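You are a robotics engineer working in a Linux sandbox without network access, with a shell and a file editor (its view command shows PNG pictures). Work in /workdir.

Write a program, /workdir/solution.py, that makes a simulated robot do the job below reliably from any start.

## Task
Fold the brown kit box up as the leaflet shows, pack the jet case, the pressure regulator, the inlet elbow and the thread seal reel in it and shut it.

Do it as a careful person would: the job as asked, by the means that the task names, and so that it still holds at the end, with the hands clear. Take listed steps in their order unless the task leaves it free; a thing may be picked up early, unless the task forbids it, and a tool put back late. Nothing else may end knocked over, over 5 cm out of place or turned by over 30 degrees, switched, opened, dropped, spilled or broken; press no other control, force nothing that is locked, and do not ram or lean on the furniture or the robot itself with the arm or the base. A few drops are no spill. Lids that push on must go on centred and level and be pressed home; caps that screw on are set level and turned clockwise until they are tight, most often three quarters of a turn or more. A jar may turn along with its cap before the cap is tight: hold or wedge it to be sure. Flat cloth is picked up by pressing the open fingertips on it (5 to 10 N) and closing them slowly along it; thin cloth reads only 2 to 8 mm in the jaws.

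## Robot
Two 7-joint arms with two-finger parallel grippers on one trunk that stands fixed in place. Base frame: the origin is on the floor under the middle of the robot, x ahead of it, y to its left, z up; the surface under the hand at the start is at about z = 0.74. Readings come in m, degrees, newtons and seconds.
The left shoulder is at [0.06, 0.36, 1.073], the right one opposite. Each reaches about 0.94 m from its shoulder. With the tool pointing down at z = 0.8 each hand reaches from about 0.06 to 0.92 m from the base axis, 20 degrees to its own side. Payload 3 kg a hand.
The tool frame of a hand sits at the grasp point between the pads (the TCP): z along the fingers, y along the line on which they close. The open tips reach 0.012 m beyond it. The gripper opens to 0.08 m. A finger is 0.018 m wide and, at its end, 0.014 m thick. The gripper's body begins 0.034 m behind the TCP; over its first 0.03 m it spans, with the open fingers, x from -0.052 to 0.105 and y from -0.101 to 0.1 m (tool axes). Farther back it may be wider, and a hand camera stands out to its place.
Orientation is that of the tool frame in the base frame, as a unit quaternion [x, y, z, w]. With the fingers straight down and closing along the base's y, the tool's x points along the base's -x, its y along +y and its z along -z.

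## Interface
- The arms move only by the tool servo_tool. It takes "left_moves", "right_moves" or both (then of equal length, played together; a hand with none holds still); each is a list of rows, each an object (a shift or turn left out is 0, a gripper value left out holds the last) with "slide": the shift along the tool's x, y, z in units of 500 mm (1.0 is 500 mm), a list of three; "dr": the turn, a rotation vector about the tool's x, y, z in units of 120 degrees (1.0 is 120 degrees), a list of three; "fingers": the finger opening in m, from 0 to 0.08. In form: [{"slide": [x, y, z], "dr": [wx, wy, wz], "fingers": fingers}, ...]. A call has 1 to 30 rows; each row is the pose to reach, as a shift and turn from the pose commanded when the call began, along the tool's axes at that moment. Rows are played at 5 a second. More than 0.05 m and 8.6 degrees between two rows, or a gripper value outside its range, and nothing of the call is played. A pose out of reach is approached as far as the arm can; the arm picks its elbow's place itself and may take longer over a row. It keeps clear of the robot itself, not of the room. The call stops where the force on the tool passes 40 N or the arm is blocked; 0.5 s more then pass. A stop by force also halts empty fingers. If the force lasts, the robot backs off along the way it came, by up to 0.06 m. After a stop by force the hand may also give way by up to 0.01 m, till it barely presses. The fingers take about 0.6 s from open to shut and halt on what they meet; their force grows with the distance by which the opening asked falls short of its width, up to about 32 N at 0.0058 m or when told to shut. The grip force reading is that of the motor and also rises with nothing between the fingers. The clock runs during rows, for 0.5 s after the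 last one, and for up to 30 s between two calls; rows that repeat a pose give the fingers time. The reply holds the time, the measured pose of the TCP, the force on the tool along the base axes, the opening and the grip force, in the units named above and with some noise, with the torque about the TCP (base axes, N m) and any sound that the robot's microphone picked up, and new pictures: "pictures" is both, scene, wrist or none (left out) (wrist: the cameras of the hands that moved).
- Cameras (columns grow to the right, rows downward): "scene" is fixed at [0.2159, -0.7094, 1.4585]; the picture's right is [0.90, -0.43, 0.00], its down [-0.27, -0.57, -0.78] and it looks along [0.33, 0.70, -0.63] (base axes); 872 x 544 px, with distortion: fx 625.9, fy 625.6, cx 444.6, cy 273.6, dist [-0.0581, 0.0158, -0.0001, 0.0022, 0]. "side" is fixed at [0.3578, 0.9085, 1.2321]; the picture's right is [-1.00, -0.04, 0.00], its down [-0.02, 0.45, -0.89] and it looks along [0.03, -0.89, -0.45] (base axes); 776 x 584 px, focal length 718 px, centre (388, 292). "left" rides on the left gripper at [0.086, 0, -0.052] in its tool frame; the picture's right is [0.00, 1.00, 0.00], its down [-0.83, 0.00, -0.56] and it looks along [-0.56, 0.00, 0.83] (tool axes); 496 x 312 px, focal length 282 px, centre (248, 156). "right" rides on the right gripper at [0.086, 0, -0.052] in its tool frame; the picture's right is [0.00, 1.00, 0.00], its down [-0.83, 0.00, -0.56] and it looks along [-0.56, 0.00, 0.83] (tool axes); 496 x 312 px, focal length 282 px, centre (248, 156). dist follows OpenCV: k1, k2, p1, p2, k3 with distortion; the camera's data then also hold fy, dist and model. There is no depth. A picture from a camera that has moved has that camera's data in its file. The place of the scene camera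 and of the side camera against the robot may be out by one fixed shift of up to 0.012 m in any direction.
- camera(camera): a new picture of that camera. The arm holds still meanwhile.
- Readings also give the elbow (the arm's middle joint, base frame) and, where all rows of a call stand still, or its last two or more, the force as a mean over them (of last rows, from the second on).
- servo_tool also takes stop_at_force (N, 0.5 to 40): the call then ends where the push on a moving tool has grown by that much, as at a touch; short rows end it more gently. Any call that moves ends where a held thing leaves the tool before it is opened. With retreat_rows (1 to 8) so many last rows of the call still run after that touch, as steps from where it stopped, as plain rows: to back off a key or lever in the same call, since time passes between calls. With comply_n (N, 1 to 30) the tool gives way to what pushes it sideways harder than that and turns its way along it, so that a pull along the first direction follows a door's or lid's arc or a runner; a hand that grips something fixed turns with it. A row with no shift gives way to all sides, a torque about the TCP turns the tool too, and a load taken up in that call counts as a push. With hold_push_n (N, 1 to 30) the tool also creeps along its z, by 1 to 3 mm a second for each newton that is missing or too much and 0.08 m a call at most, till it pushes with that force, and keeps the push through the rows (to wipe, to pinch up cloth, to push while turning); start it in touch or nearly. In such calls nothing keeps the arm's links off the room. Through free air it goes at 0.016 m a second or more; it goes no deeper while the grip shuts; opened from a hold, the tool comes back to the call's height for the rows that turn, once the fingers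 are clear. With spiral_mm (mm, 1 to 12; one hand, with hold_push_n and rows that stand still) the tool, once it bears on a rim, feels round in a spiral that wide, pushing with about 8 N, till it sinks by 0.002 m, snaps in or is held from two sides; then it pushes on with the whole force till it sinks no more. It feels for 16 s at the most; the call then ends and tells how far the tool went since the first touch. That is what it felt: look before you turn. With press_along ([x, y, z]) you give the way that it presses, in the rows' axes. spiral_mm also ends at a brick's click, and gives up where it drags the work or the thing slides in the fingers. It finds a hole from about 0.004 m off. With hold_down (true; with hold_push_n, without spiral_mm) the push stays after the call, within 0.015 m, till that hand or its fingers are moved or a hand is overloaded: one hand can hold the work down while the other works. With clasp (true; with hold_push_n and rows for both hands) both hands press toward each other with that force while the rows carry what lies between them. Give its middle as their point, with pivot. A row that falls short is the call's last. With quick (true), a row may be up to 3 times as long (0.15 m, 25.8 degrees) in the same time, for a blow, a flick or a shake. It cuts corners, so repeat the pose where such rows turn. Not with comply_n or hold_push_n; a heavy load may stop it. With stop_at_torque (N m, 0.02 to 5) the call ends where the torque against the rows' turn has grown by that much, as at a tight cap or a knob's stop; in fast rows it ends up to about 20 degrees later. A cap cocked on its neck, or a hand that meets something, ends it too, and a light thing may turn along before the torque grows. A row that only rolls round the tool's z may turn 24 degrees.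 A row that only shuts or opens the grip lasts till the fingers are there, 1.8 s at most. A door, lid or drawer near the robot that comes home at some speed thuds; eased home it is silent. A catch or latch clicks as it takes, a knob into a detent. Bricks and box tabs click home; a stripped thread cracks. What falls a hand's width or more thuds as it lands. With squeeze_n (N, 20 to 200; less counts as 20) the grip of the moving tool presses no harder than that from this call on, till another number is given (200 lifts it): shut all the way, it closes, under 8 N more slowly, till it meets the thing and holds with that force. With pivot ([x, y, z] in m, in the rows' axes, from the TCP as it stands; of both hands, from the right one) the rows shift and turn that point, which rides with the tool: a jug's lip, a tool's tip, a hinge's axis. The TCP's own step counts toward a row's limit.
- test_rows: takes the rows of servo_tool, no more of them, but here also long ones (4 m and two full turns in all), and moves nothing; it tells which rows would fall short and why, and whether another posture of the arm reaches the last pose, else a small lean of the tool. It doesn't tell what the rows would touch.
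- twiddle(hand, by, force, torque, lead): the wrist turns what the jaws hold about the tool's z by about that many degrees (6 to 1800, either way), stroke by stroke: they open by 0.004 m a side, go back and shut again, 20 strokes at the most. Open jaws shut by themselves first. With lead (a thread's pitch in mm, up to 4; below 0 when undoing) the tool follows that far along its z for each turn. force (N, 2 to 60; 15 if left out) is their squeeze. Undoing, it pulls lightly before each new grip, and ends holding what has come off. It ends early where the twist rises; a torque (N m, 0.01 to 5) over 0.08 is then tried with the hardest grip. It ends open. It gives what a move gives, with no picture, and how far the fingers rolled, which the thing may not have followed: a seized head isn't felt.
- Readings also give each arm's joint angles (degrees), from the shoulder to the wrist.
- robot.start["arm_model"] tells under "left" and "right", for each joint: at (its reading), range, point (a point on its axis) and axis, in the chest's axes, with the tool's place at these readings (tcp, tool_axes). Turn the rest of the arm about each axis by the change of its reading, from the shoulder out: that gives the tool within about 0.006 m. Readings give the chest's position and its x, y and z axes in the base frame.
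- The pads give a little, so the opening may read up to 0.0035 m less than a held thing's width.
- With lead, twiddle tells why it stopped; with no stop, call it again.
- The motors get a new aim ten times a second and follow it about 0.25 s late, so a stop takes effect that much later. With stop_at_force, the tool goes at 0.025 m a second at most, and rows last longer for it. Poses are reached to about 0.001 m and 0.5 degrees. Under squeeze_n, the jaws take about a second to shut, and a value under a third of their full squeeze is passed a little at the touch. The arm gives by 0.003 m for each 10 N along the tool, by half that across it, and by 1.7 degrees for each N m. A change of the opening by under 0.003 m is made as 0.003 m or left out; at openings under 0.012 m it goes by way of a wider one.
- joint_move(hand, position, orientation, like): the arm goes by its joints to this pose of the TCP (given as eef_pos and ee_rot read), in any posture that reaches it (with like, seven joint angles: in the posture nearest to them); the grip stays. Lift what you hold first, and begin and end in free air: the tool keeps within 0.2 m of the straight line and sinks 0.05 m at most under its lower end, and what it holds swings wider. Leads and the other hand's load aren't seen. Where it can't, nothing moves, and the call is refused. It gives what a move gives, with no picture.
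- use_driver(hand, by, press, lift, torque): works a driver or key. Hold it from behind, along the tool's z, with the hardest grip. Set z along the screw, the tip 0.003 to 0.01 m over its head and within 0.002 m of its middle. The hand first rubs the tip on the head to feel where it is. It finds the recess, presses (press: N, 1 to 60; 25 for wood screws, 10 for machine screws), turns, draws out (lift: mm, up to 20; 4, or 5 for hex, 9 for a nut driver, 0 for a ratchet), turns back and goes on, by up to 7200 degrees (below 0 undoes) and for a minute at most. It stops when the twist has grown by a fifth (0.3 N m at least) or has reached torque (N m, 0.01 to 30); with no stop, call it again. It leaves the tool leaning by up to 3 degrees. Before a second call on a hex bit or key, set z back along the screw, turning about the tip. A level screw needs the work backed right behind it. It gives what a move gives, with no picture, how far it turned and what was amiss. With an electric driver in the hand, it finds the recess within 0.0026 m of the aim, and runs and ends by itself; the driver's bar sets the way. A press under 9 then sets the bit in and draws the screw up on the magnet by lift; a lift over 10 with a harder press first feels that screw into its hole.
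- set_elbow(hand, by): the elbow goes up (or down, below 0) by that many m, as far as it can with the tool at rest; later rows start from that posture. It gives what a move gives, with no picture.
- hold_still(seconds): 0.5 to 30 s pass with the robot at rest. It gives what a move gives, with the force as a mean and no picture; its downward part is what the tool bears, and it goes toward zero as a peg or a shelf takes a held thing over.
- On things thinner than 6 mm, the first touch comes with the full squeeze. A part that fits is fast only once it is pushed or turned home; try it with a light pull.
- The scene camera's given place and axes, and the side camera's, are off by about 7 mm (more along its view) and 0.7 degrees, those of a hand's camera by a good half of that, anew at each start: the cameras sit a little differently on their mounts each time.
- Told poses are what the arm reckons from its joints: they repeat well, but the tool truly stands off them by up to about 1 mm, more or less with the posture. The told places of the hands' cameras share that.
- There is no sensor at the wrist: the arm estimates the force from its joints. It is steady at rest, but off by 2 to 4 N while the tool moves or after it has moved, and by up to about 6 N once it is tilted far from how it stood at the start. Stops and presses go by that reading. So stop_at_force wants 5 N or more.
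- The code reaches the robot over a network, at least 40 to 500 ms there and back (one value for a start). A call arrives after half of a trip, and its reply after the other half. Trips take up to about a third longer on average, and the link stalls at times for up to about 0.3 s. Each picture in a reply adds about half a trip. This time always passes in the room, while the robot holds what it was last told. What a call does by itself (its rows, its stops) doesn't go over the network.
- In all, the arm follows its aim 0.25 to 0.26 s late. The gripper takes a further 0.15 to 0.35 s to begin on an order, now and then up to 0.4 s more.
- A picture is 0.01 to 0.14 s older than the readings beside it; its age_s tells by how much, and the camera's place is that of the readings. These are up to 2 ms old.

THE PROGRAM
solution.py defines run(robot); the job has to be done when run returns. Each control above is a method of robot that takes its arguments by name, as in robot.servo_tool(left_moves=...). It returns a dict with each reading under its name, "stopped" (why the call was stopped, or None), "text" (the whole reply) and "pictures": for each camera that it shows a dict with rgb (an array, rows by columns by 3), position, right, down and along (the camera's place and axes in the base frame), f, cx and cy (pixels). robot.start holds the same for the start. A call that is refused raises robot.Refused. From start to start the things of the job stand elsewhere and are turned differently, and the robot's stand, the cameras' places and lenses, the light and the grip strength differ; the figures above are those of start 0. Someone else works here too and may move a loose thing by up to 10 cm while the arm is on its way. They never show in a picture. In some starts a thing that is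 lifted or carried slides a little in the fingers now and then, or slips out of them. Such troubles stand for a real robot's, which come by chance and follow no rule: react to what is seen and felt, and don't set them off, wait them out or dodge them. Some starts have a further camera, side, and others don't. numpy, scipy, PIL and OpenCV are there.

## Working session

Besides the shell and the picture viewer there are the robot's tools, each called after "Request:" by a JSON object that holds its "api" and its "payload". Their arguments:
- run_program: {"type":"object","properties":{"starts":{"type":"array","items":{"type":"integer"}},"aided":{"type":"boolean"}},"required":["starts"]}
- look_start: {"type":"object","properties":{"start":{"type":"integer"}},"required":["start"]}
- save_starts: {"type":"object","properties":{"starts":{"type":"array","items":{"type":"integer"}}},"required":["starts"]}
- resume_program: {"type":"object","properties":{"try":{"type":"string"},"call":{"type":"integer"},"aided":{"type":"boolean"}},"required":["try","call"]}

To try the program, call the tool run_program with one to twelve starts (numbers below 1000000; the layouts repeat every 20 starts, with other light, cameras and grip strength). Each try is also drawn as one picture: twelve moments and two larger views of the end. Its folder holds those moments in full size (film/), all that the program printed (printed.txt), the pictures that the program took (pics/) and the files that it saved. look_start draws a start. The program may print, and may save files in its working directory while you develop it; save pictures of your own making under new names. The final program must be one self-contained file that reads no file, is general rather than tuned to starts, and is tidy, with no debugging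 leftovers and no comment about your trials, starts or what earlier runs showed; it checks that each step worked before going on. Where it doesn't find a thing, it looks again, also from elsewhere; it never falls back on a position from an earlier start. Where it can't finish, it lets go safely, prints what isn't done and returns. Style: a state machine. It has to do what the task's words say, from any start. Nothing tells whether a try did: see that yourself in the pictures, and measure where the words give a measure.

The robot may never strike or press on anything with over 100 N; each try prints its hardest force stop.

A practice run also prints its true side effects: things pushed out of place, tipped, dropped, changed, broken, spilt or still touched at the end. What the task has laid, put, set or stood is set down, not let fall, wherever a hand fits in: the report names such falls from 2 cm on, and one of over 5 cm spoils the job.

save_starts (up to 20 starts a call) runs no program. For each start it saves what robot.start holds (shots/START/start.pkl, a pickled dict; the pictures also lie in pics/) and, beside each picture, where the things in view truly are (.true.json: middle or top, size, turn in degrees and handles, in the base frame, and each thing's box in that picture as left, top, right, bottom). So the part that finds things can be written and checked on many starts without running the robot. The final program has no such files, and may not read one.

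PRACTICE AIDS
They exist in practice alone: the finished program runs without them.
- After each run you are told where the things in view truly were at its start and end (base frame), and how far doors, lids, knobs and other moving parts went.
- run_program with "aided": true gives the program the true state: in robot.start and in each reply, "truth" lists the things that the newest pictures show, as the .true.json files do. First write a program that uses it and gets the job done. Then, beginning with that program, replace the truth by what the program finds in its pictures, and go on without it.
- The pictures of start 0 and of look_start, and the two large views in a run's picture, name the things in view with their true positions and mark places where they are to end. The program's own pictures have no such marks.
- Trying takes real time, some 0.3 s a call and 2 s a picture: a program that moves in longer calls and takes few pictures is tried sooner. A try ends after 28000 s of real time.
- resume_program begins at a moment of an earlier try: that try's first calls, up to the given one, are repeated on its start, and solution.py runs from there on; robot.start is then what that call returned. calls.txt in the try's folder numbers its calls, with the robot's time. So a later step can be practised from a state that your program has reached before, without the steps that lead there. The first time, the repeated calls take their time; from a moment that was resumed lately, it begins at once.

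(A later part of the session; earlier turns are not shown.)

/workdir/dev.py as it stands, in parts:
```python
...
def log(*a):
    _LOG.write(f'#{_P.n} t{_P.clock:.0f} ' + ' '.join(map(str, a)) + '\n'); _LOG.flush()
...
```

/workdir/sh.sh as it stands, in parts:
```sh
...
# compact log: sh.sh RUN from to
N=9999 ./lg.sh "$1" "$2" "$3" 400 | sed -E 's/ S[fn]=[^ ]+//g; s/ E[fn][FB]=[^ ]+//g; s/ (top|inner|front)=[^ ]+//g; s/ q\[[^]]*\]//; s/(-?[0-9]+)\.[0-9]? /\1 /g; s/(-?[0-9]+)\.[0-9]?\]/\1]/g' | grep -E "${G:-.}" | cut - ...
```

Request:
{"api": "run_program", "payload": {"starts": [0,4,5,6,8,10], "aided": true}}

```text
start 0: the program ran to its end; ended at 848 s after 444 calls; force stops 1, the hardest at 40 N; side effects: inlet elbow was let fall 3 cm into its place; picture: runs/065_start0/film.png
truly, at the start (base frame, m): brown kit box middle [0.538, 0.105, 0.741], turned 156.0 degrees; jet case middle [0.443, -0.28, 0.75], turned -94.0 degrees; brown kit box inside top [0.537, 0.104, 0.742], turned 156.0 degrees; pressure regulator middle [0.643, -0.352, 0.751], turned -113.0 degrees; inlet elbow middle [0.555, 0.383, 0.75], turned 9.0 degrees; thread seal reel middle [0.405, 0.411, 0.749], turned 77.0 degrees; brown kit box right front ear middle [0.469, 0.25, 0.741], turned to -0.0 degrees (shut 90.0, open 0.0); brown kit box wall top middle [0.591, 0.225, 0.741], turned to -0.0 degrees (shut 90.0, open 0.0); brown kit box front wall middle [0.579, 0.2, 0.741], turned to -0.0 degrees (shut 90.0, open 0.0); brown kit box inner wall middle [0.602, 0.251, 0.741], turned to -0.0 degrees (shut 90.0, open 0.0); brown kit box right side middle [0.426, 0.154, 0.741], turned to 0.0 degrees (shut 90.0, open 0.0); brown kit box left lid wing middle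 [0.557, -0.128, 0.741], turned to 0.0 degrees (shut 90.0, open 0.0); brown kit box left back ear middle [0.607, -0.038, 0.741], turned to 0.0 degrees (shut 90.0, open 0.0); leaflet middle [0.815, -0.048, 0.873], turned -97.0 degrees; brown kit box left front ear middle [0.691, 0.152, 0.741], turned to -0.0 degrees (shut 90.0, open 0.0); brown kit box right back ear middle [0.385, 0.06, 0.741], turned to 0.0 degrees (shut 90.0, open 0.0)
truly, at the end (base frame, m): brown kit box middle [0.486, 0.053, 0.741], turned 179.0 degrees; jet case middle [0.441, 0.075, 0.752], turned 179.0 degrees; brown kit box inside top [0.486, 0.052, 0.742], turned 179.0 degrees; pressure regulator middle [0.531, 0.071, 0.753], turned 179.0 degrees; inlet elbow middle [0.533, 0.307, 0.75], turned 52.0 degrees; thread seal reel middle [0.405, 0.411, 0.749], turned 77.0 degrees; brown kit box front wall middle [0.488, 0.132, 0.767], turned to 89.5 degrees (shut 90.0, open 0.0); brown kit box wall top middle [0.488, 0.129, 0.792], turned to 83.9 degrees (shut 90.0, open 0.0); brown kit box inner wall middle [0.488, 0.126, 0.768], turned to 95.2 degrees (shut 90.0, open 0.0); brown kit box left front ear middle [0.555, 0.128, 0.767], turned to 89.6 degrees (shut 90.0, open 0.0); brown kit box right front ear middle [0.42, 0.13, 0.767], turned to 89.6 degrees (shut 90.0, open 0.0); brown kit box left side middle [0.583, 0.052, 0.767], turned to 89.3 degrees (shut 90.0, open 0.0); brown kit box right side middle [0.39, 0.055, 0.767], turned to 89.3 degrees (shut 90.0, open 0.0); brown kit box left back ear middle [0.554, -0.023, 0.767], turned to 89.6 degrees (shut 90.0, open 0.0); brown kit box right back ear middle [0.416, -0.021, 0.767], turned to 89.5 degrees (shut 90.0, open 0.0); brown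 kit box lid flap middle [0.481, -0.232, 0.781], turned to 55.3 degrees (shut 90.0, open 0.0)
truly, parts that move: brown kit box right front ear turns from 90 (shut) to 0 (open) degrees: -0 at the start, -53.5 to 152.3 on the way, 89.6 at the end; brown kit box wall top turns from 90 (shut) to 0 (open) degrees: -0 at the start, -0 to 99.4 on the way, 83.9 at the end; brown kit box front wall turns from 90 (shut) to 0 (open) degrees: -0 at the start, -0.2 to 90.4 on the way, 89.5 at the end; brown kit box inner wall turns from 90 (shut) to 0 (open) degrees: -0 at the start, -0 to 102.6 on the way, 95.2 at the end; brown kit box right side turns from 90 (shut) to 0 (open) degrees: 0 at the start, 0 to 158.1 on the way, 89.3 at the end; brown kit box left lid wing turns from 90 (shut) to 0 (open) degrees: 0 at the start, 0 to 170.6 on the way, 97.4 at the end; brown kit box left back ear turns from 90 (shut) to 0 (open) degrees: 0 at the start, -50.7 to 155.9 on the way, 89.6 at the end; brown kit box left front ear turns from 90 (shut) to 0 (open) degrees: -0 at the start, -50.3 to 152.5 on the way, 89.6 at the end
locking the front wall: stopped in row 1 (right hand): the force on the tool passed its limit at 40 N (the readings are from after the stop); the commanded pose is now the measured one
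packing: stopped in row 10 (left hand): the held thing left the tool; the commanded pose is now the measured one
stopped by harness ['roll_over', 'pack', 'pack']

start 4: the program ran to its end; ended at 890 s after 489 calls; force stops 1, the hardest at 40 N; side effects: none; picture: runs/065_start4/film.png
truly, at the start (base frame, m): brown kit box middle [0.463, -0.148, 0.741], turned 12.0 degrees; jet case middle [0.46, -0.501, 0.75], turned 100.0 degrees; brown kit box inside top [0.462, -0.146, 0.742], turned 12.0 degrees; pressure regulator middle [0.597, -0.509, 0.751], turned -10.0 degrees; inlet elbow middle [0.523, 0.218, 0.75], turned 110.0 degrees; thread seal reel middle [0.634, 0.121, 0.749], turned 136.0 degrees; brown kit box inner wall middle [0.497, -0.303, 0.741], turned to -0.0 degrees (shut 90.0, open 0.0); brown kit box wall top middle [0.491, -0.276, 0.741], turned to -0.0 degrees (shut 90.0, open 0.0); brown kit box right lid wing middle [0.528, 0.077, 0.741], turned to 0.0 degrees (shut 90.0, open 0.0); brown kit box lid middle [0.419, 0.05, 0.741], turned to 0.0 degrees (shut 90.0, open 0.0); brown kit box lid flap middle [0.399, 0.143, 0.741], turned to 0.0 degrees (shut 90.0, open 0.0); brown kit box left front ear middle [0.366, -0.276, 0.741], turned to -0.0 degrees (shut 90.0, open 0.0); brown kit box front wall middle [0.485, -0.249, 0.741], turned to -0.0 degrees (shut 90.0, open 0.0); brown kit box right back ear middle [0.559, -0.021, 0.741], turned to 0.0 degrees (shut 90.0, open 0.0); brown kit box back wall middle [0.44, -0.047, 0.741], turned to -0.0 degrees (shut 90.0, open 0.0); brown kit box left lid wing middle [0.309, 0.029, 0.741], turned to 0.0 degrees (shut 90.0, open 0.0)
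truly, at the end (base frame, m): brown kit box middle [0.519, -0.044, 0.741], turned 1.0 degrees; jet case middle [0.475, -0.067, 0.752], turned 1.0 degrees; brown kit box inside top [0.519, -0.042, 0.742], turned 1.0 degrees; pressure regulator middle [0.563, -0.065, 0.753], turned 1.0 degrees; inlet elbow middle [0.478, -0.008, 0.753], turned 92.0 degrees; thread seal reel middle [0.555, -0.004, 0.751], turned 107.0 degrees; brown kit box wall top middle [0.521, -0.119, 0.792], turned to 84.2 degrees (shut 90.0, open 0.0); brown kit box front wall middle [0.521, -0.122, 0.767], turned to 89.5 degrees (shut 90.0, open 0.0); brown kit box left front ear middle [0.454, -0.121, 0.766], turned to 89.6 degrees (shut 90.0, open 0.0); brown kit box inner wall middle [0.521, -0.116, 0.768], turned to 94.9 degrees (shut 90.0, open 0.0); brown kit box lid flap middle [0.521, -0.112, 0.772], turned to 87.6 degrees (shut 90.0, open 0.0); brown kit box right front ear middle [0.588, -0.118, 0.766], turned to 89.6 degrees (shut 90.0, open 0.0)
truly, parts that move: brown kit box inner wall turns from 90 (shut) to 0 (open) degrees: -0 at the start, -0 to 108.6 on the way, 94.9 at the end; brown kit box wall top turns from 90 (shut) to 0 (open) degrees: -0 at the start, -0 to 98.9 on the way, 84.2 at the end; brown kit box right lid wing turns from 90 (shut) to 0 (open) degrees: 0 at the start, 0 to 172 on the way, 96.8 at the end; brown kit box lid turns from 90 (shut) to 0 (open) degrees: 0 at the start, -4.3 to 92.1 on the way, 92.1 at the end; brown kit box lid flap turns from 90 (shut) to 0 (open) degrees: 0 at the start, -0.2 to 104.4 on the way, 87.6 at the end; brown kit box left front ear turns from 90 (shut) to 0 (open) degrees: -0 at the start, -64.6 to 152.2 on the way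, 89.6 at the end; brown kit box front wall turns from 90 (shut) to 0 (open) degrees: -0 at the start, -0.2 to 90.5 on the way, 89.5 at the end; brown kit box right back ear turns from 90 (shut) to 0 (open) degrees: 0 at the start, -57.1 to 155.6 on the way, 89.5 at the end
locking the front wall: stopped in row 16 (right hand): the force on the tool passed its limit at 40 N (the readings are from after the stop); the commanded pose is now the measured one
The box is folded, packed and shut.

start 5: the program ran to its end; ended at 949 s after 512 calls; force stops 3, the hardest at 44 N; side effects: kit box lid is still touched; picture: runs/065_start5/film.png
truly, at the start (base frame, m): brown kit box middle [0.448, -0.161, 0.741], turned -17.0 degrees; jet case middle [0.675, -0.449, 0.75], turned 84.0 degrees; brown kit box inside top [0.448, -0.16, 0.742], turned -17.0 degrees; pressure regulator middle [0.484, -0.418, 0.751], turned 88.0 degrees; inlet elbow middle [0.373, 0.216, 0.75], turned -85.0 degrees; thread seal reel middle [0.536, 0.203, 0.749], turned -136.0 degrees; brown kit box lid middle [0.507, 0.032, 0.741], turned to 0.0 degrees (shut 90.0, open 0.0); brown kit box right lid wing middle [0.615, 0.003, 0.741], turned to 0.0 degrees (shut 90.0, open 0.0); brown kit box lid flap middle [0.534, 0.123, 0.741], turned to 0.0 degrees (shut 90.0, open 0.0); brown kit box wall top middle [0.409, -0.287, 0.741], turned to -0.0 degrees (shut 90.0, open 0.0); brown kit box inner wall middle [0.401, -0.314, 0.741], turned to -0.0 degrees (shut 90.0, open 0.0); brown kit box front wall middle [0.418, -0.26, 0.741], turned to -0.0 degrees (shut 90.0, open 0.0); brown kit box back wall middle [0.478, -0.062, 0.741], turned to -0.0 degrees (shut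 90.0, open 0.0); brown kit box right front ear middle [0.533, -0.297, 0.741], turned to -0.0 degrees (shut 90.0, open 0.0); brown kit box left lid wing middle [0.401, 0.068, 0.741], turned to 0.0 degrees (shut 90.0, open 0.0); brown kit box right back ear middle [0.594, -0.098, 0.741], turned to 0.0 degrees (shut 90.0, open 0.0)
truly, at the end (base frame, m): brown kit box middle [0.498, -0.05, 0.741], turned 0.0 degrees; jet case middle [0.463, -0.071, 0.752], turned 0.0 degrees; brown kit box inside top [0.498, -0.048, 0.742], turned 0.0 degrees; pressure regulator middle [0.544, -0.07, 0.753], turned 0.0 degrees; inlet elbow middle [0.46, -0.014, 0.753], turned -172.0 degrees; thread seal reel middle [0.534, -0.017, 0.751], turned -165.0 degrees; brown kit box wall top middle [0.499, -0.125, 0.792], turned to 85.1 degrees (shut 90.0, open 0.0); brown kit box lid middle [0.498, 0.014, 0.85], turned to 58.0 degrees (shut 90.0, open 0.0); brown kit box inner wall middle [0.499, -0.122, 0.767], turned to 94.0 degrees (shut 90.0, open 0.0); brown kit box front wall middle [0.499, -0.128, 0.767], turned to 89.4 degrees (shut 90.0, open 0.0); brown kit box left front ear middle [0.431, -0.126, 0.767], turned to 89.6 degrees (shut 90.0, open 0.0); brown kit box right front ear middle [0.566, -0.125, 0.767], turned to 89.6 degrees (shut 90.0, open 0.0); brown kit box lid flap middle [0.498, -0.044, 0.918], turned to 44.1 degrees (shut 90.0, open 0.0); brown kit box right lid wing middle [0.589, -0.004, 0.843], turned to 95.3 degrees (shut 90.0, open 0.0); brown kit box left lid wing middle [0.409, -0.005, 0.843], turned to 97.8 degrees (shut 90.0, open 0.0); brown kit box back wall middle [0.498, 0.04, 0.764], turned to 62.7 degrees (shut 90.0, open 0.0)
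truly, parts that move: brown kit box lid turns from 90 (shut) to 0 (open) degrees: 0 at the start, -4.6 to 87.7 on the way, 58 at the end; brown kit box right lid wing turns from 90 (shut) to 0 (open) degrees: 0 at the start, 0 to 170.5 on the way, 95.3 at the end; brown kit box lid flap turns from 90 (shut) to 0 (open) degrees: 0 at the start, -0.2 to 104.1 on the way, 44.1 at the end; brown kit box wall top turns from 90 (shut) to 0 (open) degrees: -0 at the start, -0 to 99.4 on the way, 85.1 at the end; brown kit box inner wall turns from 90 (shut) to 0 (open) degrees: -0 at the start, -0 to 107.9 on the way, 94 at the end; brown kit box front wall turns from 90 (shut) to 0 (open) degrees: -0 at the start, -0.2 to 90.5 on the way, 89.4 at the end; brown kit box back wall turns from 90 (shut) to 0 (open) degrees: -0 at the start, -1.6 to 90.7 on the way, 62.7 at the end; brown kit box right front ear turns from 90 (shut) to 0 (open) degrees: -0 at the start, -61.1 to 152.3 on the way, 89.6 at the end
locking the front wall: stopped in row 16 (right hand): the force on the tool passed its limit at 40 N (the readings are from after the stop); the commanded pose is now the measured one
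The lid does not stay shut.
shutting the lid: stopped in row 28 (right hand): the force on the tool passed its limit at 40 N (the readings are from after the stop); the commanded pose is now the measured one
stopped by harness ['roll_over', 'shut', 'shut']

start 6: the program ran to its end; ended at 1010 s after 539 calls; force stops 3, the hardest at 48 N; side effects: kit box roll is still touched; kit box lid is still touched; picture: runs/065_start6/film.png
truly, at the start (base frame, m): brown kit box middle [0.509, -0.047, 0.741], turned 8.0 degrees; jet case middle [0.464, -0.305, 0.75], turned 32.0 degrees; brown kit box inside top [0.508, -0.046, 0.742], turned 8.0 degrees; pressure regulator middle [0.327, -0.369, 0.751], turned 8.0 degrees; inlet elbow middle [0.418, 0.354, 0.75], turned -140.0 degrees; thread seal reel middle [0.323, 0.28, 0.749], turned -104.0 degrees; brown kit box right lid wing middle [0.591, 0.172, 0.741], turned to 0.0 degrees (shut 90.0, open 0.0); leaflet middle [0.779, 0.141, 0.873], turned -79.0 degrees; brown kit box lid middle [0.481, 0.153, 0.741], turned to 0.0 degrees (shut 90.0, open 0.0); brown kit box right back ear middle [0.615, 0.071, 0.741], turned to 0.0 degrees (shut 90.0, open 0.0); brown kit box lid flap middle [0.468, 0.247, 0.741], turned to 0.0 degrees (shut 90.0, open 0.0); brown kit box back wall middle [0.495, 0.055, 0.741], turned to -0.0 degrees (shut 90.0, open 0.0); brown kit box inner wall middle [0.53, -0.205, 0.741], turned to -0.0 degrees (shut 90.0, open 0.0); brown kit box wall top middle [0.526, -0.178, 0.741], turned to -0.0 degrees (shut 90.0, open 0.0); brown kit box front wall middle [0.523, -0.15, 0.741], turned to -0.0 degrees (shut 90.0, open 0.0); brown kit box left lid wing middle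 [0.37, 0.142, 0.741], turned to 0.0 degrees (shut 90.0, open 0.0)
truly, at the end (base frame, m): brown kit box middle [0.453, -0.068, 0.741], turned -2.0 degrees; jet case middle [0.407, -0.088, 0.752], turned -2.0 degrees; brown kit box inside top [0.453, -0.067, 0.742], turned -2.0 degrees; pressure regulator middle [0.496, -0.09, 0.753], turned -1.0 degrees; inlet elbow middle [0.414, -0.03, 0.753], turned -177.0 degrees; thread seal reel middle [0.489, -0.035, 0.751], turned -134.0 degrees; brown kit box lid middle [0.455, -0.006, 0.849], turned to 58.8 degrees (shut 90.0, open 0.0); brown kit box wall top middle [0.451, -0.144, 0.792], turned to 87.7 degrees (shut 90.0, open 0.0); brown kit box inner wall middle [0.451, -0.14, 0.767], turned to 91.5 degrees (shut 90.0, open 0.0); brown kit box front wall middle [0.451, -0.147, 0.767], turned to 89.5 degrees (shut 90.0, open 0.0); brown kit box left front ear middle [0.384, -0.142, 0.766], turned to 89.6 degrees (shut 90.0, open 0.0); brown kit box right front ear middle [0.517, -0.145, 0.766], turned to 89.6 degrees (shut 90.0, open 0.0); brown kit box lid flap middle [0.453, -0.065, 0.917], turned to 44.4 degrees (shut 90.0, open 0.0); brown kit box left lid wing middle [0.365, -0.022, 0.842], turned to 98.4 degrees (shut 90.0, open 0.0); brown kit box right lid wing middle [0.544, -0.027, 0.842], turned to 97.9 degrees (shut 90.0, open 0.0); brown kit box back wall middle [0.455, 0.021, 0.764], turned to 62.9 degrees (shut 90.0, open 0.0)
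truly, parts that move: brown kit box right lid wing turns from 90 (shut) to 0 (open) degrees: 0 at the start, 0 to 170.8 on the way, 97.9 at the end; brown kit box lid turns from 90 (shut) to 0 (open) degrees: 0 at the start, -4.5 to 87.9 on the way, 58.8 at the end; brown kit box right back ear turns from 90 (shut) to 0 (open) degrees: 0 at the start, -51 to 156.8 on the way, 90.7 at the end; brown kit box lid flap turns from 90 (shut) to 0 (open) degrees: 0 at the start, -0.2 to 104.4 on the way, 44.4 at the end; brown kit box back wall turns from 90 (shut) to 0 (open) degrees: -0 at the start, -2.1 to 90.8 on the way, 62.9 at the end; brown kit box inner wall turns from 90 (shut) to 0 (open) degrees: -0 at the start, -0 to 109.5 on the way, 91.5 at the end; brown kit box wall top turns from 90 (shut) to 0 (open) degrees: -0 at the start, -0 to 99.1 on the way, 87.7 at the end; brown kit box front wall turns from 90 (shut) to 0 (open) degrees: -0 at the start, -0.2 to 90.6 on the way, 89.5 at the end
locking the front wall: stopped in row 1 (left hand): the force on the tool passed its limit at 40 N (the readings are from after the stop); the commanded pose is now the measured one
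The lid does not stay shut.
shutting the lid: stopped in row 30 (left hand): the force on the tool passed its limit at 48 N (the readings are from after the stop); the commanded pose is now the measured one
stopped by harness ['roll_over', 'shut', 'shut']

start 8: the program ran to its end; ended at 856 s after 414 calls; force stops 3, the hardest at 40 N; side effects: kit box roll is still touched; picture: runs/065_start8/film.png
truly, at the start (base frame, m): brown kit box middle [0.614, -0.14, 0.741], turned 8.0 degrees; jet case middle [0.697, -0.546, 0.75], turned -36.0 degrees; brown kit box inside top [0.614, -0.138, 0.742], turned 8.0 degrees; pressure regulator middle [0.489, -0.471, 0.751], turned 28.0 degrees; inlet elbow middle [0.569, 0.208, 0.75], turned -142.0 degrees; thread seal reel middle [0.818, 0.146, 0.749], turned 125.0 degrees; brown kit box left front ear middle [0.509, -0.261, 0.741], turned to -0.0 degrees (shut 90.0, open 0.0); brown kit box lid middle [0.585, 0.061, 0.741], turned to 0.0 degrees (shut 90.0, open 0.0); brown kit box inner wall middle [0.637, -0.297, 0.741], turned to -0.0 degrees (shut 90.0, open 0.0); brown kit box back wall middle [0.599, -0.037, 0.741], turned to -0.0 degrees (shut 90.0, open 0.0); brown kit box wall top middle [0.633, -0.27, 0.741], turned to -0.0 degrees (shut 90.0, open 0.0); brown kit box front wall middle [0.629, -0.242, 0.741], turned to -0.0 degrees (shut 90.0, open 0.0); brown kit box left lid wing middle [0.474, 0.048, 0.741], turned to 0.0 degrees (shut 90.0, open 0.0); brown kit box lid flap middle [0.571, 0.154, 0.741], turned to 0.0 degrees (shut 90.0, open 0.0); brown kit box right lid wing middle [0.695, 0.08, 0.741], turned to 0.0 degrees (shut 90.0, open 0.0); brown kit box left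 back ear middle [0.479, -0.055, 0.741], turned to 0.0 degrees (shut 90.0, open 0.0)
truly, at the end (base frame, m): brown kit box middle [0.48, -0.26, 0.741], turned -3.0 degrees; jet case middle [0.433, -0.28, 0.752], turned -3.0 degrees; brown kit box inside top [0.48, -0.259, 0.742], turned -3.0 degrees; pressure regulator middle [0.499, -0.367, 0.751], turned 15.0 degrees; inlet elbow middle [0.563, 0.382, 0.75], turned -86.0 degrees; thread seal reel middle [0.818, 0.146, 0.749], turned 125.0 degrees; brown kit box wall top middle [0.476, -0.335, 0.792], turned to 88.6 degrees (shut 90.0, open 0.0); brown kit box front wall middle [0.476, -0.338, 0.767], turned to 89.4 degrees (shut 90.0, open 0.0); brown kit box inner wall middle [0.476, -0.332, 0.767], turned to 90.6 degrees (shut 90.0, open 0.0); brown kit box right front ear middle [0.544, -0.339, 0.767], turned to 89.6 degrees (shut 90.0, open 0.0); brown kit box left front ear middle [0.409, -0.332, 0.767], turned to 89.6 degrees (shut 90.0, open 0.0); brown kit box right side middle [0.577, -0.265, 0.767], turned to 89.2 degrees (shut 90.0, open 0.0); brown kit box left side middle [0.384, -0.255, 0.767], turned to 89.2 degrees (shut 90.0, open 0.0); brown kit box right back ear middle [0.553, -0.188, 0.767], turned to 89.4 degrees (shut 90.0, open 0.0); brown kit box left back ear middle [0.415, -0.181, 0.767], turned to 89.6 degrees (shut 90.0, open 0.0); brown kit box back wall middle [0.485, -0.157, 0.745], turned to 7.8 degrees (shut 90.0, open 0.0)
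truly, parts that move: brown kit box left front ear turns from 90 (shut) to 0 (open) degrees: -0 at the start, -63.9 to 152.4 on the way, 89.6 at the end; brown kit box lid turns from 90 (shut) to 0 (open) degrees: 0 at the start, -4.3 to 10.6 on the way, -0.9 at the end; brown kit box inner wall turns from 90 (shut) to 0 (open) degrees: -0 at the start, -0 to 110.7 on the way, 90.6 at the end; brown kit box back wall turns from 90 (shut) to 0 (open) degrees: -0 at the start, -2.2 to 7.8 on the way, 7.8 at the end; brown kit box wall top turns from 90 (shut) to 0 (open) degrees: -0 at the start, -0 to 99.2 on the way, 88.6 at the end; brown kit box front wall turns from 90 (shut) to 0 (open) degrees: -0 at the start, -0.2 to 90.5 on the way, 89.4 at the end; brown kit box left lid wing turns from 90 (shut) to 0 (open) degrees: 0 at the start, 0 to 172 on the way, 99.9 at the end; brown kit box lid flap turns from 90 (shut) to 0 (open) degrees: 0 at the start, -0.2 to 104.3 on the way, 56.3 at the end
locking the front wall: stopped in row 1 (left hand): the force on the tool passed its limit at 40 N (the readings are from after the stop); the commanded pose is now the measured one
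locking the front wall: stopped in row 1 (left hand): the force on the tool passed its limit at 40 N (the readings are from after the stop); the commanded pose is now the measured one
stopped by harness ['roll_over', 'roll_over', 'pack']

start 10: the program ran to its end; ended at 605 s after 279 calls; force stops 2, the hardest at 43 N; side effects: none; picture: runs/065_start10/film.png
truly, at the start (base frame, m): brown kit box middle [0.592, -0.036, 0.741], turned 31.0 degrees; jet case middle [0.696, -0.349, 0.75], turned 170.0 degrees; brown kit box inside top [0.592, -0.034, 0.742], turned 31.0 degrees; pressure regulator middle [0.547, -0.353, 0.751], turned -10.0 degrees; inlet elbow middle [0.49, 0.46, 0.75], turned 79.0 degrees; thread seal reel middle [0.587, 0.353, 0.749], turned -93.0 degrees; brown kit box left front ear middle [0.543, -0.188, 0.741], turned to -0.0 degrees (shut 90.0, open 0.0); brown kit box lid flap middle [0.437, 0.218, 0.741], turned to 0.0 degrees (shut 90.0, open 0.0); brown kit box lid middle [0.487, 0.137, 0.741], turned to 0.0 degrees (shut 90.0, open 0.0); brown kit box right lid wing middle [0.58, 0.198, 0.741], turned to 0.0 degrees (shut 90.0, open 0.0); brown kit box left side middle [0.489, -0.099, 0.741], turned to 0.0 degrees (shut 90.0, open 0.0); brown kit box back wall middle [0.538, 0.053, 0.741], turned to -0.0 degrees (shut 90.0, open 0.0); brown kit box front wall middle [0.646, -0.124, 0.741], turned to -0.0 degrees (shut 90.0, open 0.0); brown kit box wall top middle [0.661, -0.148, 0.741], turned to -0.0 degrees (shut 90.0, open 0.0); brown kit box right back ear middle [0.642, 0.115, 0.741], turned to 0.0 degrees (shut 90.0, open 0.0); brown kit box left lid wing middle [0.39, 0.082, 0.741], turned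 to 0.0 degrees (shut 90.0, open 0.0)
truly, at the end (base frame, m): brown kit box middle [0.542, -0.012, 0.741], turned 2.0 degrees; jet case middle [0.695, -0.403, 0.75], turned -180.0 degrees; brown kit box inside top [0.542, -0.011, 0.742], turned 2.0 degrees; pressure regulator middle [0.546, -0.403, 0.751], turned 0.0 degrees; inlet elbow middle [0.49, 0.46, 0.75], turned 79.0 degrees; thread seal reel middle [0.588, 0.382, 0.749], turned -64.0 degrees; brown kit box lid flap middle [0.531, 0.285, 0.741], turned to 0.4 degrees (shut 90.0, open 0.0); brown kit box lid middle [0.535, 0.19, 0.741], turned to -0.0 degrees (shut 90.0, open 0.0); brown kit box left lid wing middle [0.423, 0.189, 0.741], turned to 0.3 degrees (shut 90.0, open 0.0); brown kit box wall top middle [0.547, -0.133, 0.771], turned to 60.8 degrees (shut 90.0, open 0.0); brown kit box inner wall middle [0.546, -0.114, 0.789], turned to 47.9 degrees (shut 90.0, open 0.0); brown kit box right lid wing middle [0.646, 0.198, 0.741], turned to 0.3 degrees (shut 90.0, open 0.0); brown kit box front wall middle [0.546, -0.112, 0.755], turned to 31.6 degrees (shut 90.0, open 0.0); brown kit box left front ear middle [0.478, -0.092, 0.767], turned to 85.2 degrees (shut 90.0, open 0.0); brown kit box back wall middle [0.538, 0.091, 0.741], turned to 0.0 degrees (shut 90.0, open 0.0)
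truly, parts that move: brown kit box left front ear turns from 90 (shut) to 0 (open) degrees: -0 at the start, -72.6 to 152.7 on the way, 85.2 at the end; brown kit box lid flap turns from 90 (shut) to 0 (open) degrees: 0 at the start, 0 to 0.4 on the way, 0.4 at the end; brown kit box lid turns from 90 (shut) to 0 (open) degrees: 0 at the start, -0.1 to 1.7 on the way, -0 at the end; brown kit box right lid wing turns from 90 (shut) to 0 (open) degrees: 0 at the start, 0 to 0.3 on the way, 0.3 at the end; brown kit box left side turns from 90 (shut) to 0 (open) degrees: 0 at the start, 0 to 163 on the way, 89.2 at the end; brown kit box back wall turns from 90 (shut) to 0 (open) degrees: -0 at the start, -2.3 to 4.1 on the way, 0 at the end; brown kit box front wall turns from 90 (shut) to 0 (open) degrees: -0 at the start, -0.2 to 65.3 on the way, 31.6 at the end; brown kit box wall top turns from 90 (shut) to 0 (open) degrees: -0 at the start, -0 to 86.2 on the way, 60.8 at the end
locking the front wall: stopped in row 22 (right hand): the force on the tool passed its limit at 40 N (the readings are from after the stop); the commanded pose is now the measured one
The tabs have not clicked home.
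locking the front wall: stopped in row 18 (right hand): the force on the tool passed its limit at 43 N (the readings are from after the stop); the commanded pose is now the measured one
Not done: locking the front wall, the back wall, the wings, the flap, packing, raising the lid, shutting the lid, checking the lid
```

```bash
cd /workdir; cat > cl.sh <<'EOF'
#!/bin/bash
# cl.sh RUN_startN firstcall lastcall [q] : compact log by call numbers
awk -v a=$2 -v b=$3 '{n=$1; sub("#","",n); if(n+0>=a && n+0<=b) print}' runs/$1/log.txt | sed -E 's/ S[fn]=[^ ]+//g; s/ E[fn][FB]=[^ ]+//g; s/^ +//; s/  +/ /g; s/\[ /[/g; s/ \]/]/g; s/(-?[0-9]+)\.[0-9]? /\1 /g; s/(-?[0-9]+)\.[0-9]?\]/\1]/g; s/ \(the readings.*//; s/ t[0-9]+ / /' | if [ -z "$4" ]; then sed -E 's/ q\[[^]]*\]//'; else cat; fi | grep -E "${G:-.}" | cut -c1-${W:-160} | head -${N:-70}
EOF
chmod +x cl.sh
for s in 0 4 5 6 8 10; do n=$(grep -m1 'STATE roll_over' runs/065_start$s/log.txt | cut -d' ' -f1 | tr -d '#'); echo "== $s"; N=9 ./cl.sh 065_start$s $n $((n+6)); done
```

```text
== 0
#208 fit n146 sh0.000 (0.485,0.060,-1.1) err(0.6,1.5,-0.1) tilt0 front=27 top=34/40 inner=9/2
#208 STATE roll_over
#209 s l [-0 -194 50] F[-1 -0 -0] w60
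#210 t l [-0 -194 50] F[1 -0 -0] w60
#210 txt ['left hand out of reach, approached as far as the arm can: row 1']
#211 s l [-0 -67 27] F[0 3 5] w24 B[0.484, 0.057, 0.741]179 IW=59 FW=90 WT=99 RFE=90 LFE=90 RS=90
#212 s l [-0 -69 29] F[-0 -0 0] w7 B[0.484, 0.054, 0.742]179 IW=103 WT=78
#212 txt ['stopped in row 1 (right hand): the force on the tool passed its limit at 40 N
#212 TROUBLE roll_over stopped in row 1 (right hand): the force on the tool passed its limit at 40 N
== 4
#196 fit n159 sh0.000 (0.513,-0.061,0.9) err(-0.1,-4.3,-0.1) tilt0 front=26 top=89 inner=75/3
#196 STATE roll_over
#197 s r [-0 -187 62] F[1 2 -0] w80
#198 s r [1 -90 65] F[-0 0 -0] w80 B[0.515, -0.05, 0.742]1 FW=29
#198 txt ['stopped in row 16 (right hand): the force on the tool passed its limit at 40 N
#198 TROUBLE roll_over stopped in row 16 (right hand): the force on the tool passed its limit at 40 N
#199 s l [0 129 17] F[0 2 0] w80
#200 s r [1 -90 66] F[-0 0 -0] w80
#201 s l [0 129 31] F[-0 1 -1] w80
== 5
#193 fit n165 sh0.000 (0.489,-0.062,0.8) err(0.4,-4.0,-0.2) tilt0 front=26 top=91 inner=76/2
#193 STATE roll_over
#194 s r [-0 -187 61] F[-2 -0 2] w79
#195 s r [1 -87 66] F[-1 -1 -0] w79 B[0.49, -0.047, 0.742]1 FW=28
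#195 txt ['stopped in row 16 (right hand): the force on the tool passed its limit at 40 N
#195 TROUBLE roll_over stopped in row 16 (right hand): the force on the tool passed its limit at 40 N
#196 s l [0 129 17] F[3 0 3] w79
#197 s r [1 -87 66] F[-1 -1 -0] w79
#198 s l [0 129 31] F[3 0 -0] w79
== 6
#225 fit n232 sh0.000 (0.447,-0.062,1.1) err(0.4,-3.0,0.1) tilt0 front=25 top=34 inner=11/1
#225 STATE roll_over
#226 s r [1 -194 50] F[-1 -0 0] w59
#227 s r [0 -67 28] F[0 4 4] w24 IW=60 FW=90 WT=99 RFE=90 LFE=90 RS=90
#228 s r [1 -69 30] F[-0 -0 7] w7 B[0.447, -0.056, 0.742]1 IW=109 WT=71
#228 txt ['stopped in row 1 (left hand): the force on the tool passed its limit at 40 N
#228 TROUBLE roll_over stopped in row 1 (left hand): the force on the tool passed its limit at 40 N
#229 s l [0 124 17] F[2 1 -0] w79
#230 s r [0 -68 30] F[0 2 0] w22 IW=106
== 8
#187 fit n163 sh0.000 (0.538,-0.060,0.7) err(-0.5,-2.2,-0.3) tilt0 front=25 top=45/42 inner=-1/2
#187 STATE roll_over
#188 s r [0 -195 51] F[2 -0 2] w59
#189 s r [-0 -67 28] F[-1 2 5] w24 IW=60 FW=90 WT=99 LFE=90 RFE=90
#190 s r [0 -69 30] F[-1 -3 4] w10 IW=103 WT=71
#190 txt ['stopped in row 1 (left hand): the force on the tool passed its limit at 40 N
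#190 TROUBLE roll_over stopped in row 1 (left hand): the force on the tool passed its limit at 40 N
#191 s l [0 122 17] F[-1 -0 1] w79 B[0.538, -0.054, 0.741]1 IW=108
#192 s r [0 -69 29] F[-1 -1 1] w22
== 10
#214 fit n161 sh0.000 (0.538,-0.061,1.1) err(-0.2,-0.8,0.1) tilt0 front=26 top=90 inner=75/1
#214 STATE roll_over
#215 s r [1 -187 61] F[0 -1 1] w79
#216 s r [4 -70 52] F[0 -0 2] w49 B[0.539, -0.03, 0.741]1 WT=86 FW=19
#216 txt ['stopped in row 22 (right hand): the force on the tool passed its limit at 40 N
#216 TROUBLE roll_over stopped in row 22 (right hand): the force on the tool passed its limit at 40 N
#217 s l [0 128 17] F[-0 2 3] w79 B[0.539, -0.027, 0.741]1 WT=74
#218 s r [3 -70 53] F[0 1 1] w64 WT=60
#219 s l [0 128 31] F[-0 1 1] w79
```

```bash
cd /workdir && grep -nE 'TROUBLE' runs/065_start{0,5,6,8}/log.txt | cut -c1-230 | grep -v roll_over; n=$(grep -m1 'STATE shut' runs/065_start5/log.txt | cut -d' ' -f1 | tr -d '#'); ./cl.sh 065_start5 $((n-8)) $((n+45))
```

```text
runs/065_start0/log.txt:449:#425 t819 TROUBLE pack stopped in row 10 (left hand): the held thing left the tool; the commanded pose is now the measured one ['pack', 'carry', 'move', 'play']
runs/065_start0/log.txt:470:#444 t848 TROUBLE pack stopped in row 5 (left hand): the held thing left the tool; the commanded pose is now the measured one ['pack', 'carry', 'move', 'play']
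runs/065_start5/log.txt:517:#492 t906 TROUBLE shut stopped in row 28 (right hand): the force on the tool passed its limit at 40 N (the readings are from after the stop); the commanded pose is now the measured one ['shut', 'move', 
runs/065_start5/log.txt:541:#512 t949 TROUBLE shut stopped in row 30 (left hand): the force on the tool passed its limit at 44 N (the readings are from after the stop); the commanded pose is now the measured one ['shut', 'move', '
runs/065_start6/log.txt:547:#518 t965 TROUBLE shut stopped in row 30 (left hand): the force on the tool passed its limit at 48 N (the readings are from after the stop); the commanded pose is now the measured one ['shut', 'move', '
runs/065_start6/log.txt:572:#539 t1010 TROUBLE shut stopped in row 30 (left hand): the force on the tool passed its limit at 48 N (the readings are from after the stop); the commanded pose is now the measured one ['shut', 'move', 
runs/065_start8/log.txt:441:#414 t856 TROUBLE pack stopped in row 3 (right hand): the force on the tool passed its limit at 40 N (the readings are from after the stop); the commanded pose is now the measured one ['pack', 'pick', '
#460 s l [49 79 229] F[1 3 1] w2 LF=10 L=10
#462 s l [49 257 135] F[0 -1 -0] w2 IW=97 LF=39 L=0
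#463 s l [49 229 123] F[-0 -0 0] w2 LF=104
#465 s l [49 246 130] F[0 4 2] w2 LF=69
#466 s l [49 246 131] F[1 1 0] w49 LF=55
#467 s l [-70 190 242] F[1 1 1] w0
#468 fit n253 sh0.000 (0.492,-0.043,0.5) err(-1.0,1.1,0.5) tilt0 front=89/90 top=88/82 inner=91/97 back=31 flap=57/55 Wf=96 Wn=99/98
#468 STATE shut
#469 s l [-0 349 91] F[1 0 -0] w70
#470 s l [-0 45 105] F[2 3 1] w70 L=43 BW=90
#471 s r [-1 -77 75] F[-1 -1 -1] w79
#472 s r [-0 -137 89] F[-1 -0 -0] w79
#473 s l [-0 29 82] F[2 1 2] w70 L=73
#474 s r [-0 -76 72] F[-0 -10 3] w79 B[0.494, -0.031, 0.741]1 LF=86
#475 s l [1 29 84] F[-2 13 34] w70
#475 s r [-1 -80 70] F[-0 -0 1] w79
#476 s r [-1 -211 128] F[-0 -0 -0] w79 B[0.495, -0.035, 0.741]0 L=86 LBE=93 RBE=93
#477 s l [0 18 69] F[1 -0 9] w70 LF=29
#478 s l [0 19 85] F[2 1 0] w70 L=75 LF=44 LBE=90 RBE=90
#478 STATE verify
#479 s l [-20 280 171] F[2 -2 1] w0 L=48
#479 s r [-20 -159 173] F[0 0 0] w0
#480 j l [-20 279 171] F[2 -1 1] w0
#482 fit n225 sh0.000 (0.494,-0.037,-0.1) err(-1.2,-1.9,-0.1) tilt0 front=87/90 top=88/82 inner=91/97 back=77 lid=7/48 flap=88/44 Wf=92/96 Wn=97/98
#482 STATE shut
#483 s l [-19 280 286] F[2 0 1] w0
#483 s r [-20 -158 286] F[-1 -0 -0] w0
#484 j l [-19 279 286] F[1 -0 1] w0
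#486 fit n334 sh0.006 (0.494,-0.037,-0.2) err(-1.1,-1.9,-0.2) tilt0 front=86/90 top=88/82 inner=91/97 back=79 lid=7/48 flap=87/44 Wf=92/96 Wn=97/98
#487 s r [-1 -66 110] F[-2 -1 0] w80
#488 s r [-1 -75 68] F[-4 -1 15] w79 BW=50
#489 s r [-1 -75 68] F[-6 -1 20] w79
#490 s l [-1 348 90] F[3 0 1] w69
#491 t l [-1 348 90] F[3 1 -1] w69
#491 txt ['left hand out of reach, approached as far as the arm can: row 1']
#492 s l [0 75 122] F[2 0 0] w69 B[0.496, -0.039, 0.741]0 WT=84 L=58 BW=61
#492 txt ['stopped in row 28 (right hand): the force on the tool passed its limit at 40 N
#492 TROUBLE shut stopped in row 28 (right hand): the force on the tool passed its limit at 40 N
#493 s l [0 76 122] F[3 0 1] w79
#494 s r [0 -75 67] F[-2 -0 1] w80
#495 s r [-0 -74 82] F[-2 -0 -0] w80
#496 s l [-16 457 300] F[2 0 1] w79 L=48
#496 s r [-13 -383 301] F[0 1 0] w80
#497 t l [-16 458 300] F[0 2 -0] w79
#497 txt ['left hand out of reach, approached as far as the arm can: row 1']
#498 j l [-15 456 300] F[2 0 1] w79
#499 s l [4 336 430] F[3 1 0] w0
#499 s r [6 -263 431] F[-3 0 0] w0
#502 s l [24 336 410] F[1 2 -0] w0
#502 s r [26 -263 410] F[-1 1 0] w0
#504 fit n607 sh0.000 (0.495,-0.041,0.0) err(-0.7,-2.5,0.0) tilt0 front=85/90 top=88/84 inner=91/96 back=47 lid=49/48 flap=87/44 Wf=91/96 Wn=97/98
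#504 STATE shut
#505 s l [-20 279 268] F[1 -0 1] w0
#505 s r [-20 -160 268] F[-0 0 0] w0
#507 fit n348 sh0.001 (0.495,-0.040,-0.3) err(-0.6,-1.5,-0.3) tilt0 front=85/90 top=88/84 inner=91/96 back=64 lid=28/48 flap=87/44 Wf=91/96 Wn=97/98
#508 s r [-0 -68 110] F[-3 -1 0] w80
#509 s r [0 -77 67] F[-4 -1 12] w80 BW=51
#510 s r [0 -77 67] F[-6 -1 20] w80
#511 s l [0 348 90] F[3 0 -0] w69
#512 s l [2 63 123] F[2 2 1] w69 B[0.498, -0.05, 0.741]0 L=58 IW=94 BW=63
#512 txt ['stopped in row 30 (left hand): the force on the tool passed its limit at 44 N
#512 TROUBLE shut stopped in row 30 (left hand): the force on the tool passed its limit at 44 N
#512 END
```

```bash
cd /workdir && for r in 065_start6 065_start4 064_start1; do n=$(grep -m1 'STATE shut' runs/$r/log.txt | cut -d' ' -f1 | tr -d '#'); echo $r; ./cl.sh $r $((n)) $((n+16)); done
```

```text
065_start6
#495 fit n236 sh0.000 (0.448,-0.053,0.5) err(0.2,0.8,-0.5) tilt0 front=88/90 top=88/82 inner=91/98 back=31 flap=57/56 Wf=98 Wn=99/98
#495 STATE shut
#496 s l [-1 350 90] F[4 2 0] w69
#497 s l [-0 45 106] F[3 3 2] w70 L=43 BW=90
#498 s r [0 -77 75] F[-0 0 0] w79
#499 s r [-0 -136 89] F[-0 0 0] w79
#500 s l [0 29 82] F[3 1 1] w70 L=73
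#501 s r [0 -77 71] F[-0 -9 4] w79 B[0.449, -0.042, 0.741]0 LF=86
#502 s l [1 30 83] F[-1 15 30] w69
#502 s r [-0 -80 70] F[0 -2 1] w79
#503 s r [0 -210 128] F[-0 -1 1] w79 B[0.449, -0.046, 0.741]0 L=86 LBE=97 RBE=97
#504 s l [0 19 69] F[-1 0 9] w69 L=88 LBE=92 LF=29 RBE=91
#505 s l [-0 20 86] F[1 0 -0] w69 L=74 LF=44
#505 STATE verify
#506 s l [-19 280 172] F[1 0 0] w0 L=49
#506 s r [-20 -159 172] F[0 0 0] w0
#507 j l [-19 280 172] F[-0 0 -0] w0
#509 fit n270 sh0.000 (0.449,-0.047,-0.9) err(-1.2,-0.6,-0.9) tilt0 front=86/90 top=88/82 inner=91/97 back=77 lid=7/49 flap=88/44 Wf=92/97 Wn=97/98
#509 STATE shut
#510 s l [-20 280 286] F[-0 0 -0] w0
#510 s r [-20 -159 286] F[-1 0 0] w0
065_start4
#473 fit n258 sh0.000 (0.517,-0.051,1.0) err(-1.5,0.5,0.0) tilt0 front=89/90 top=88/84 inner=91/95 back=31 flap=56/55 Wf=98 Wn=97/96
#473 STATE shut
#474 s l [-1 349 90] F[-0 2 -0] w69
#475 s l [-0 45 106] F[-0 4 0] w69 L=43 BW=90
#476 s r [-0 -77 74] F[-0 1 -0] w80
#477 s r [0 -137 88] F[0 1 0] w80
#478 s l [-0 29 83] F[1 3 0] w69 L=72
#479 s r [-0 -75 69] F[-1 -1 0] w80 B[0.519, -0.044, 0.741]1 LF=93 L=79 BW=86
#480 s l [0 25 73] F[1 2 -0] w69 L=87
#480 s r [-0 -81 69] F[-0 0 -0] w80
#481 s r [-0 -212 128] F[0 0 0] w80 LF=90
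#482 s l [-0 20 67] F[0 0 1] w69 L=92 LF=88
#483 s l [-0 19 86] F[0 0 -0] w69
#483 STATE verify
#484 s l [-21 280 172] F[-0 0 0] w0
#484 s r [-20 -159 171] F[0 -0 -0] w0
#485 j l [-19 280 172] F[-0 0 0] w0
#487 fit n285 sh0.000 (0.518,-0.046,1.0) err(-1.0,-1.8,-0.0) tilt0 front=87/90 top=88/84 inner=91/95 back=88/88 lid=92/92 flap=88/88 Wf=92 Wn=92/96
#488 s l [-30 467 299] F[0 0 0] w0
#488 s r [-45 -373 299] F[0 1 -0] w0
#489 j l [-29 467 299] F[0 1 0] w0
#489 END
064_start1
#449 fit n250 sh0.000 (0.472,-0.054,1.6) err(-1.1,2.3,-0.4) tilt0 front=88/90 top=88/85 inner=91/94 back=30 flap=55/55 Wf=98 Wn=98/97
#449 STATE shut
#450 s l [-0 349 89] F[-1 -1 2] w70
#451 s l [0 45 106] F[-2 1 2] w70 L=42 BW=90
#452 s r [-0 -79 74] F[2 -0 1] w79
#453 s r [-0 -137 89] F[1 -0 0] w79
#454 s l [0 28 84] F[-1 0 4] w70 L=71
#455 s r [-0 -75 69] F[2 -3 1] w79 LF=112
#456 s l [0 27 81] F[0 1 3] w70 L=75
#456 s r [0 -77 70] F[1 -3 1] w79
#456 txt ['left hand out of reach, approached as far as the arm can: row 3 (row 3: the arm would meet the other arm; short by 0.003 m and 0 degrees)']
#457 s l [0 26 79] F[-0 2 4] w70
#457 s r [-0 -77 70] F[0 -2 0] w79
#457 txt ['left hand out of reach, approached as far as the arm can: row 1 (row 1: the arm would meet the other arm; short by 0.005 m and 0 degrees)']
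#458 s l [0 25 76] F[-1 2 4] w70 LF=100 L=83 BW=88
#458 s r [0 -81 70] F[0 -3 1] w79
#458 txt ['left hand out of reach, approached as far as the arm can: row 1 (row 1: the arm would meet the other arm; short by 0.004 m and 0 degrees)']
#459 s r [-1 -210 128] F[2 0 2] w79 LF=92
#460 s l [0 19 66] F[-0 -0 1] w70 L=93 LF=86
#461 s l [0 19 86] F[-0 0 -0] w70
#461 STATE verify
#462 s l [-20 279 171] F[-0 0 -0] w0
#462 s r [-20 -159 171] F[2 -2 0] w0
#463 j l [-19 280 172] F[-0 0 0] w0
#465 fit n272 sh0.000 (0.472,-0.056,1.8) err(-1.3,-0.8,-0.2) tilt0 front=87/90 top=88/85 inner=91/94 back=88 lid=92/93 flap=88/86 Wf=92/96 Wn=92/96
```

```bash
cd /workdir && ./cl.sh 065_start0 412 444; echo; ./cl.sh 065_start8 392 414
```

```text
#412 s r [40 -19 38] F[-0 3 1] w39
#413 s r [40 -19 23] F[0 2 1] w39
#414 s r [40 -19 22] F[0 2 2] w47
#415 s r [40 -18 103] F[2 -0 1] w47
#416 s r [-0 39 212] F[3 0 3] w0
#417 fit n157 sh0.000 (0.487,0.053,-0.9) err(1.1,0.1,0.1) tilt0 front=89/90 top=88/84 inner=91/95 back=5/7 lid=6 flap=49 Wf=95 Wn=99
#417 STATE pack
#418 s r [0 473 300] F[-1 0 1] w0
#419 j r [0 473 300] F[2 0 3] w0
#420 s l [71 -349 105] F[-1 1 0] w80
#421 parts elbow(0.557,0.403,96)err[1 0]7
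#422 s l [72 -351 43] F[-1 -1 0] w66
#423 s l [72 -351 21] F[-1 0 3] w66
#424 s l [72 -351 21] F[-1 0 3] w42
#425 s l [24 -212 52] F[-1 0 0] w10
#425 txt ['stopped in row 10 (left hand): the held thing left the tool; the commanded pose is now the measured one']
#425 TROUBLE pack stopped in row 10 (left hand): the held thing left the tool; the commanded pose is now the measured one ['pack', 'carry', 'move', 'play']
#427 s l [24 -212 52] F[-1 -0 0] w15
#428 s r [0 473 300] F[0 -0 2] w15
#429 s l [-13 -366 300] F[-0 0 0] w15
#429 s r [0 473 300] F[1 -0 2] w15
#430 s l [9 -247 430] F[-1 1 -1] w0
#430 s r [18 352 429] F[-0 1 1] w0
#433 s l [28 -247 410] F[0 1 0] w0
#433 s r [38 352 409] F[0 2 4] w0
#435 fit n787 sh0.000 (0.487,0.054,-1.0) err(0.7,0.8,0.0) tilt0 front=86/90 top=88/84 inner=91/95 back=8 lid=-2/-1 flap=51/55 Wf=98/97 Wn=97/98
#435 STATE pack
#436 s r [1 473 300] F[2 0 2] w0
#437 s l [24 -211 105] F[-1 0 1] w80
#438 parts elbow(0.524,0.323,62)err[1 0]7
#439 s l [40 -265 104] F[-2 1 1] w80
#440 parts elbow(0.525,0.321,62)err[2 -0]7
#441 s l [40 -264 42] F[0 1 1] w66
#442 s l [41 -264 20] F[0 -0 2] w66
#443 s l [41 -264 20] F[0 -0 2] w42
#444 s l [26 -219 52] F[1 -0 0] w28
#444 txt ['stopped in row 5 (left hand): the held thing left the tool; the commanded pose is now the measured one']
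#444 TROUBLE pack stopped in row 5 (left hand): the held thing left the tool; the commanded pose is now the measured one ['pack', 'carry', 'move', 'play']
#444 END

#392 s r [233 -273 44] F[-1 -0 1] w59
#393 s r [233 -273 22] F[-0 -1 0] w59
#394 s r [233 -273 22] F[-0 -1 0] w35
#395 s r [-44 -20 89] F[0 -1 0] w35
#396 s r [-43 -20 37] F[-1 -2 0] w35
#397 s r [-43 -20 24] F[-1 -2 1] w35
#397 txt ["stopped in row 6 (right hand): the force on the tool changed by as much as was asked; the commanded pose now lies on the row's line, as far along as 
#398 s r [-43 -20 24] F[-1 -2 0] w43
#399 s r [-44 -20 104] F[-0 -1 -0] w43
#400 s r [-0 -40 212] F[-0 -1 -0] w0
#401 fit n123 sh0.000 (0.481,-0.262,-2.7) err(1.4,-1.7,0.3) tilt0 front=90/90 top=88/84 inner=91/95 back=0/7 lid=8 flap=50 Wf=101 Wn=102
#401 STATE pack
#402 s l [-33 680 299] F[0 -1 -0] w0
#403 s r [9 -209 105] F[-1 -0 -1] w79
#404 parts
#404 parts
#405 s l [-8 561 429] F[0 -1 -1] w0
#405 s r [20 -37 429] F[0 -0 -1] w0
#408 s l [12 562 410] F[0 -0 -0] w0
#408 s r [40 -36 409] F[-1 -1 1] w0
#410 parts elbow(0.565,0.380,272)err[1 -1]-2 regulator(0.498,-0.368,16)err[-0 -0]1 case(0.439,-0.282,0)err[6 -1]3 reel(0.817,0.146,0)err[-1 -0]0
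#411 s l [-33 680 300] F[0 -0 -1] w0
#411 s r [6 -159 299] F[-0 -1 0] w0
#412 s r [21 -105 105] F[0 0 -0] w79
#413 parts regulator(0.497,-0.368,16)err[-2 -1]1
#414 s r [21 -106 65] F[0 -1 3] w63 WT=89 IW=91
#414 txt ['stopped in row 3 (right hand): the force on the tool passed its limit at 40 N
#414 TROUBLE pack stopped in row 3 (right hand): the force on the tool passed its limit at 40 N
#414 END
```

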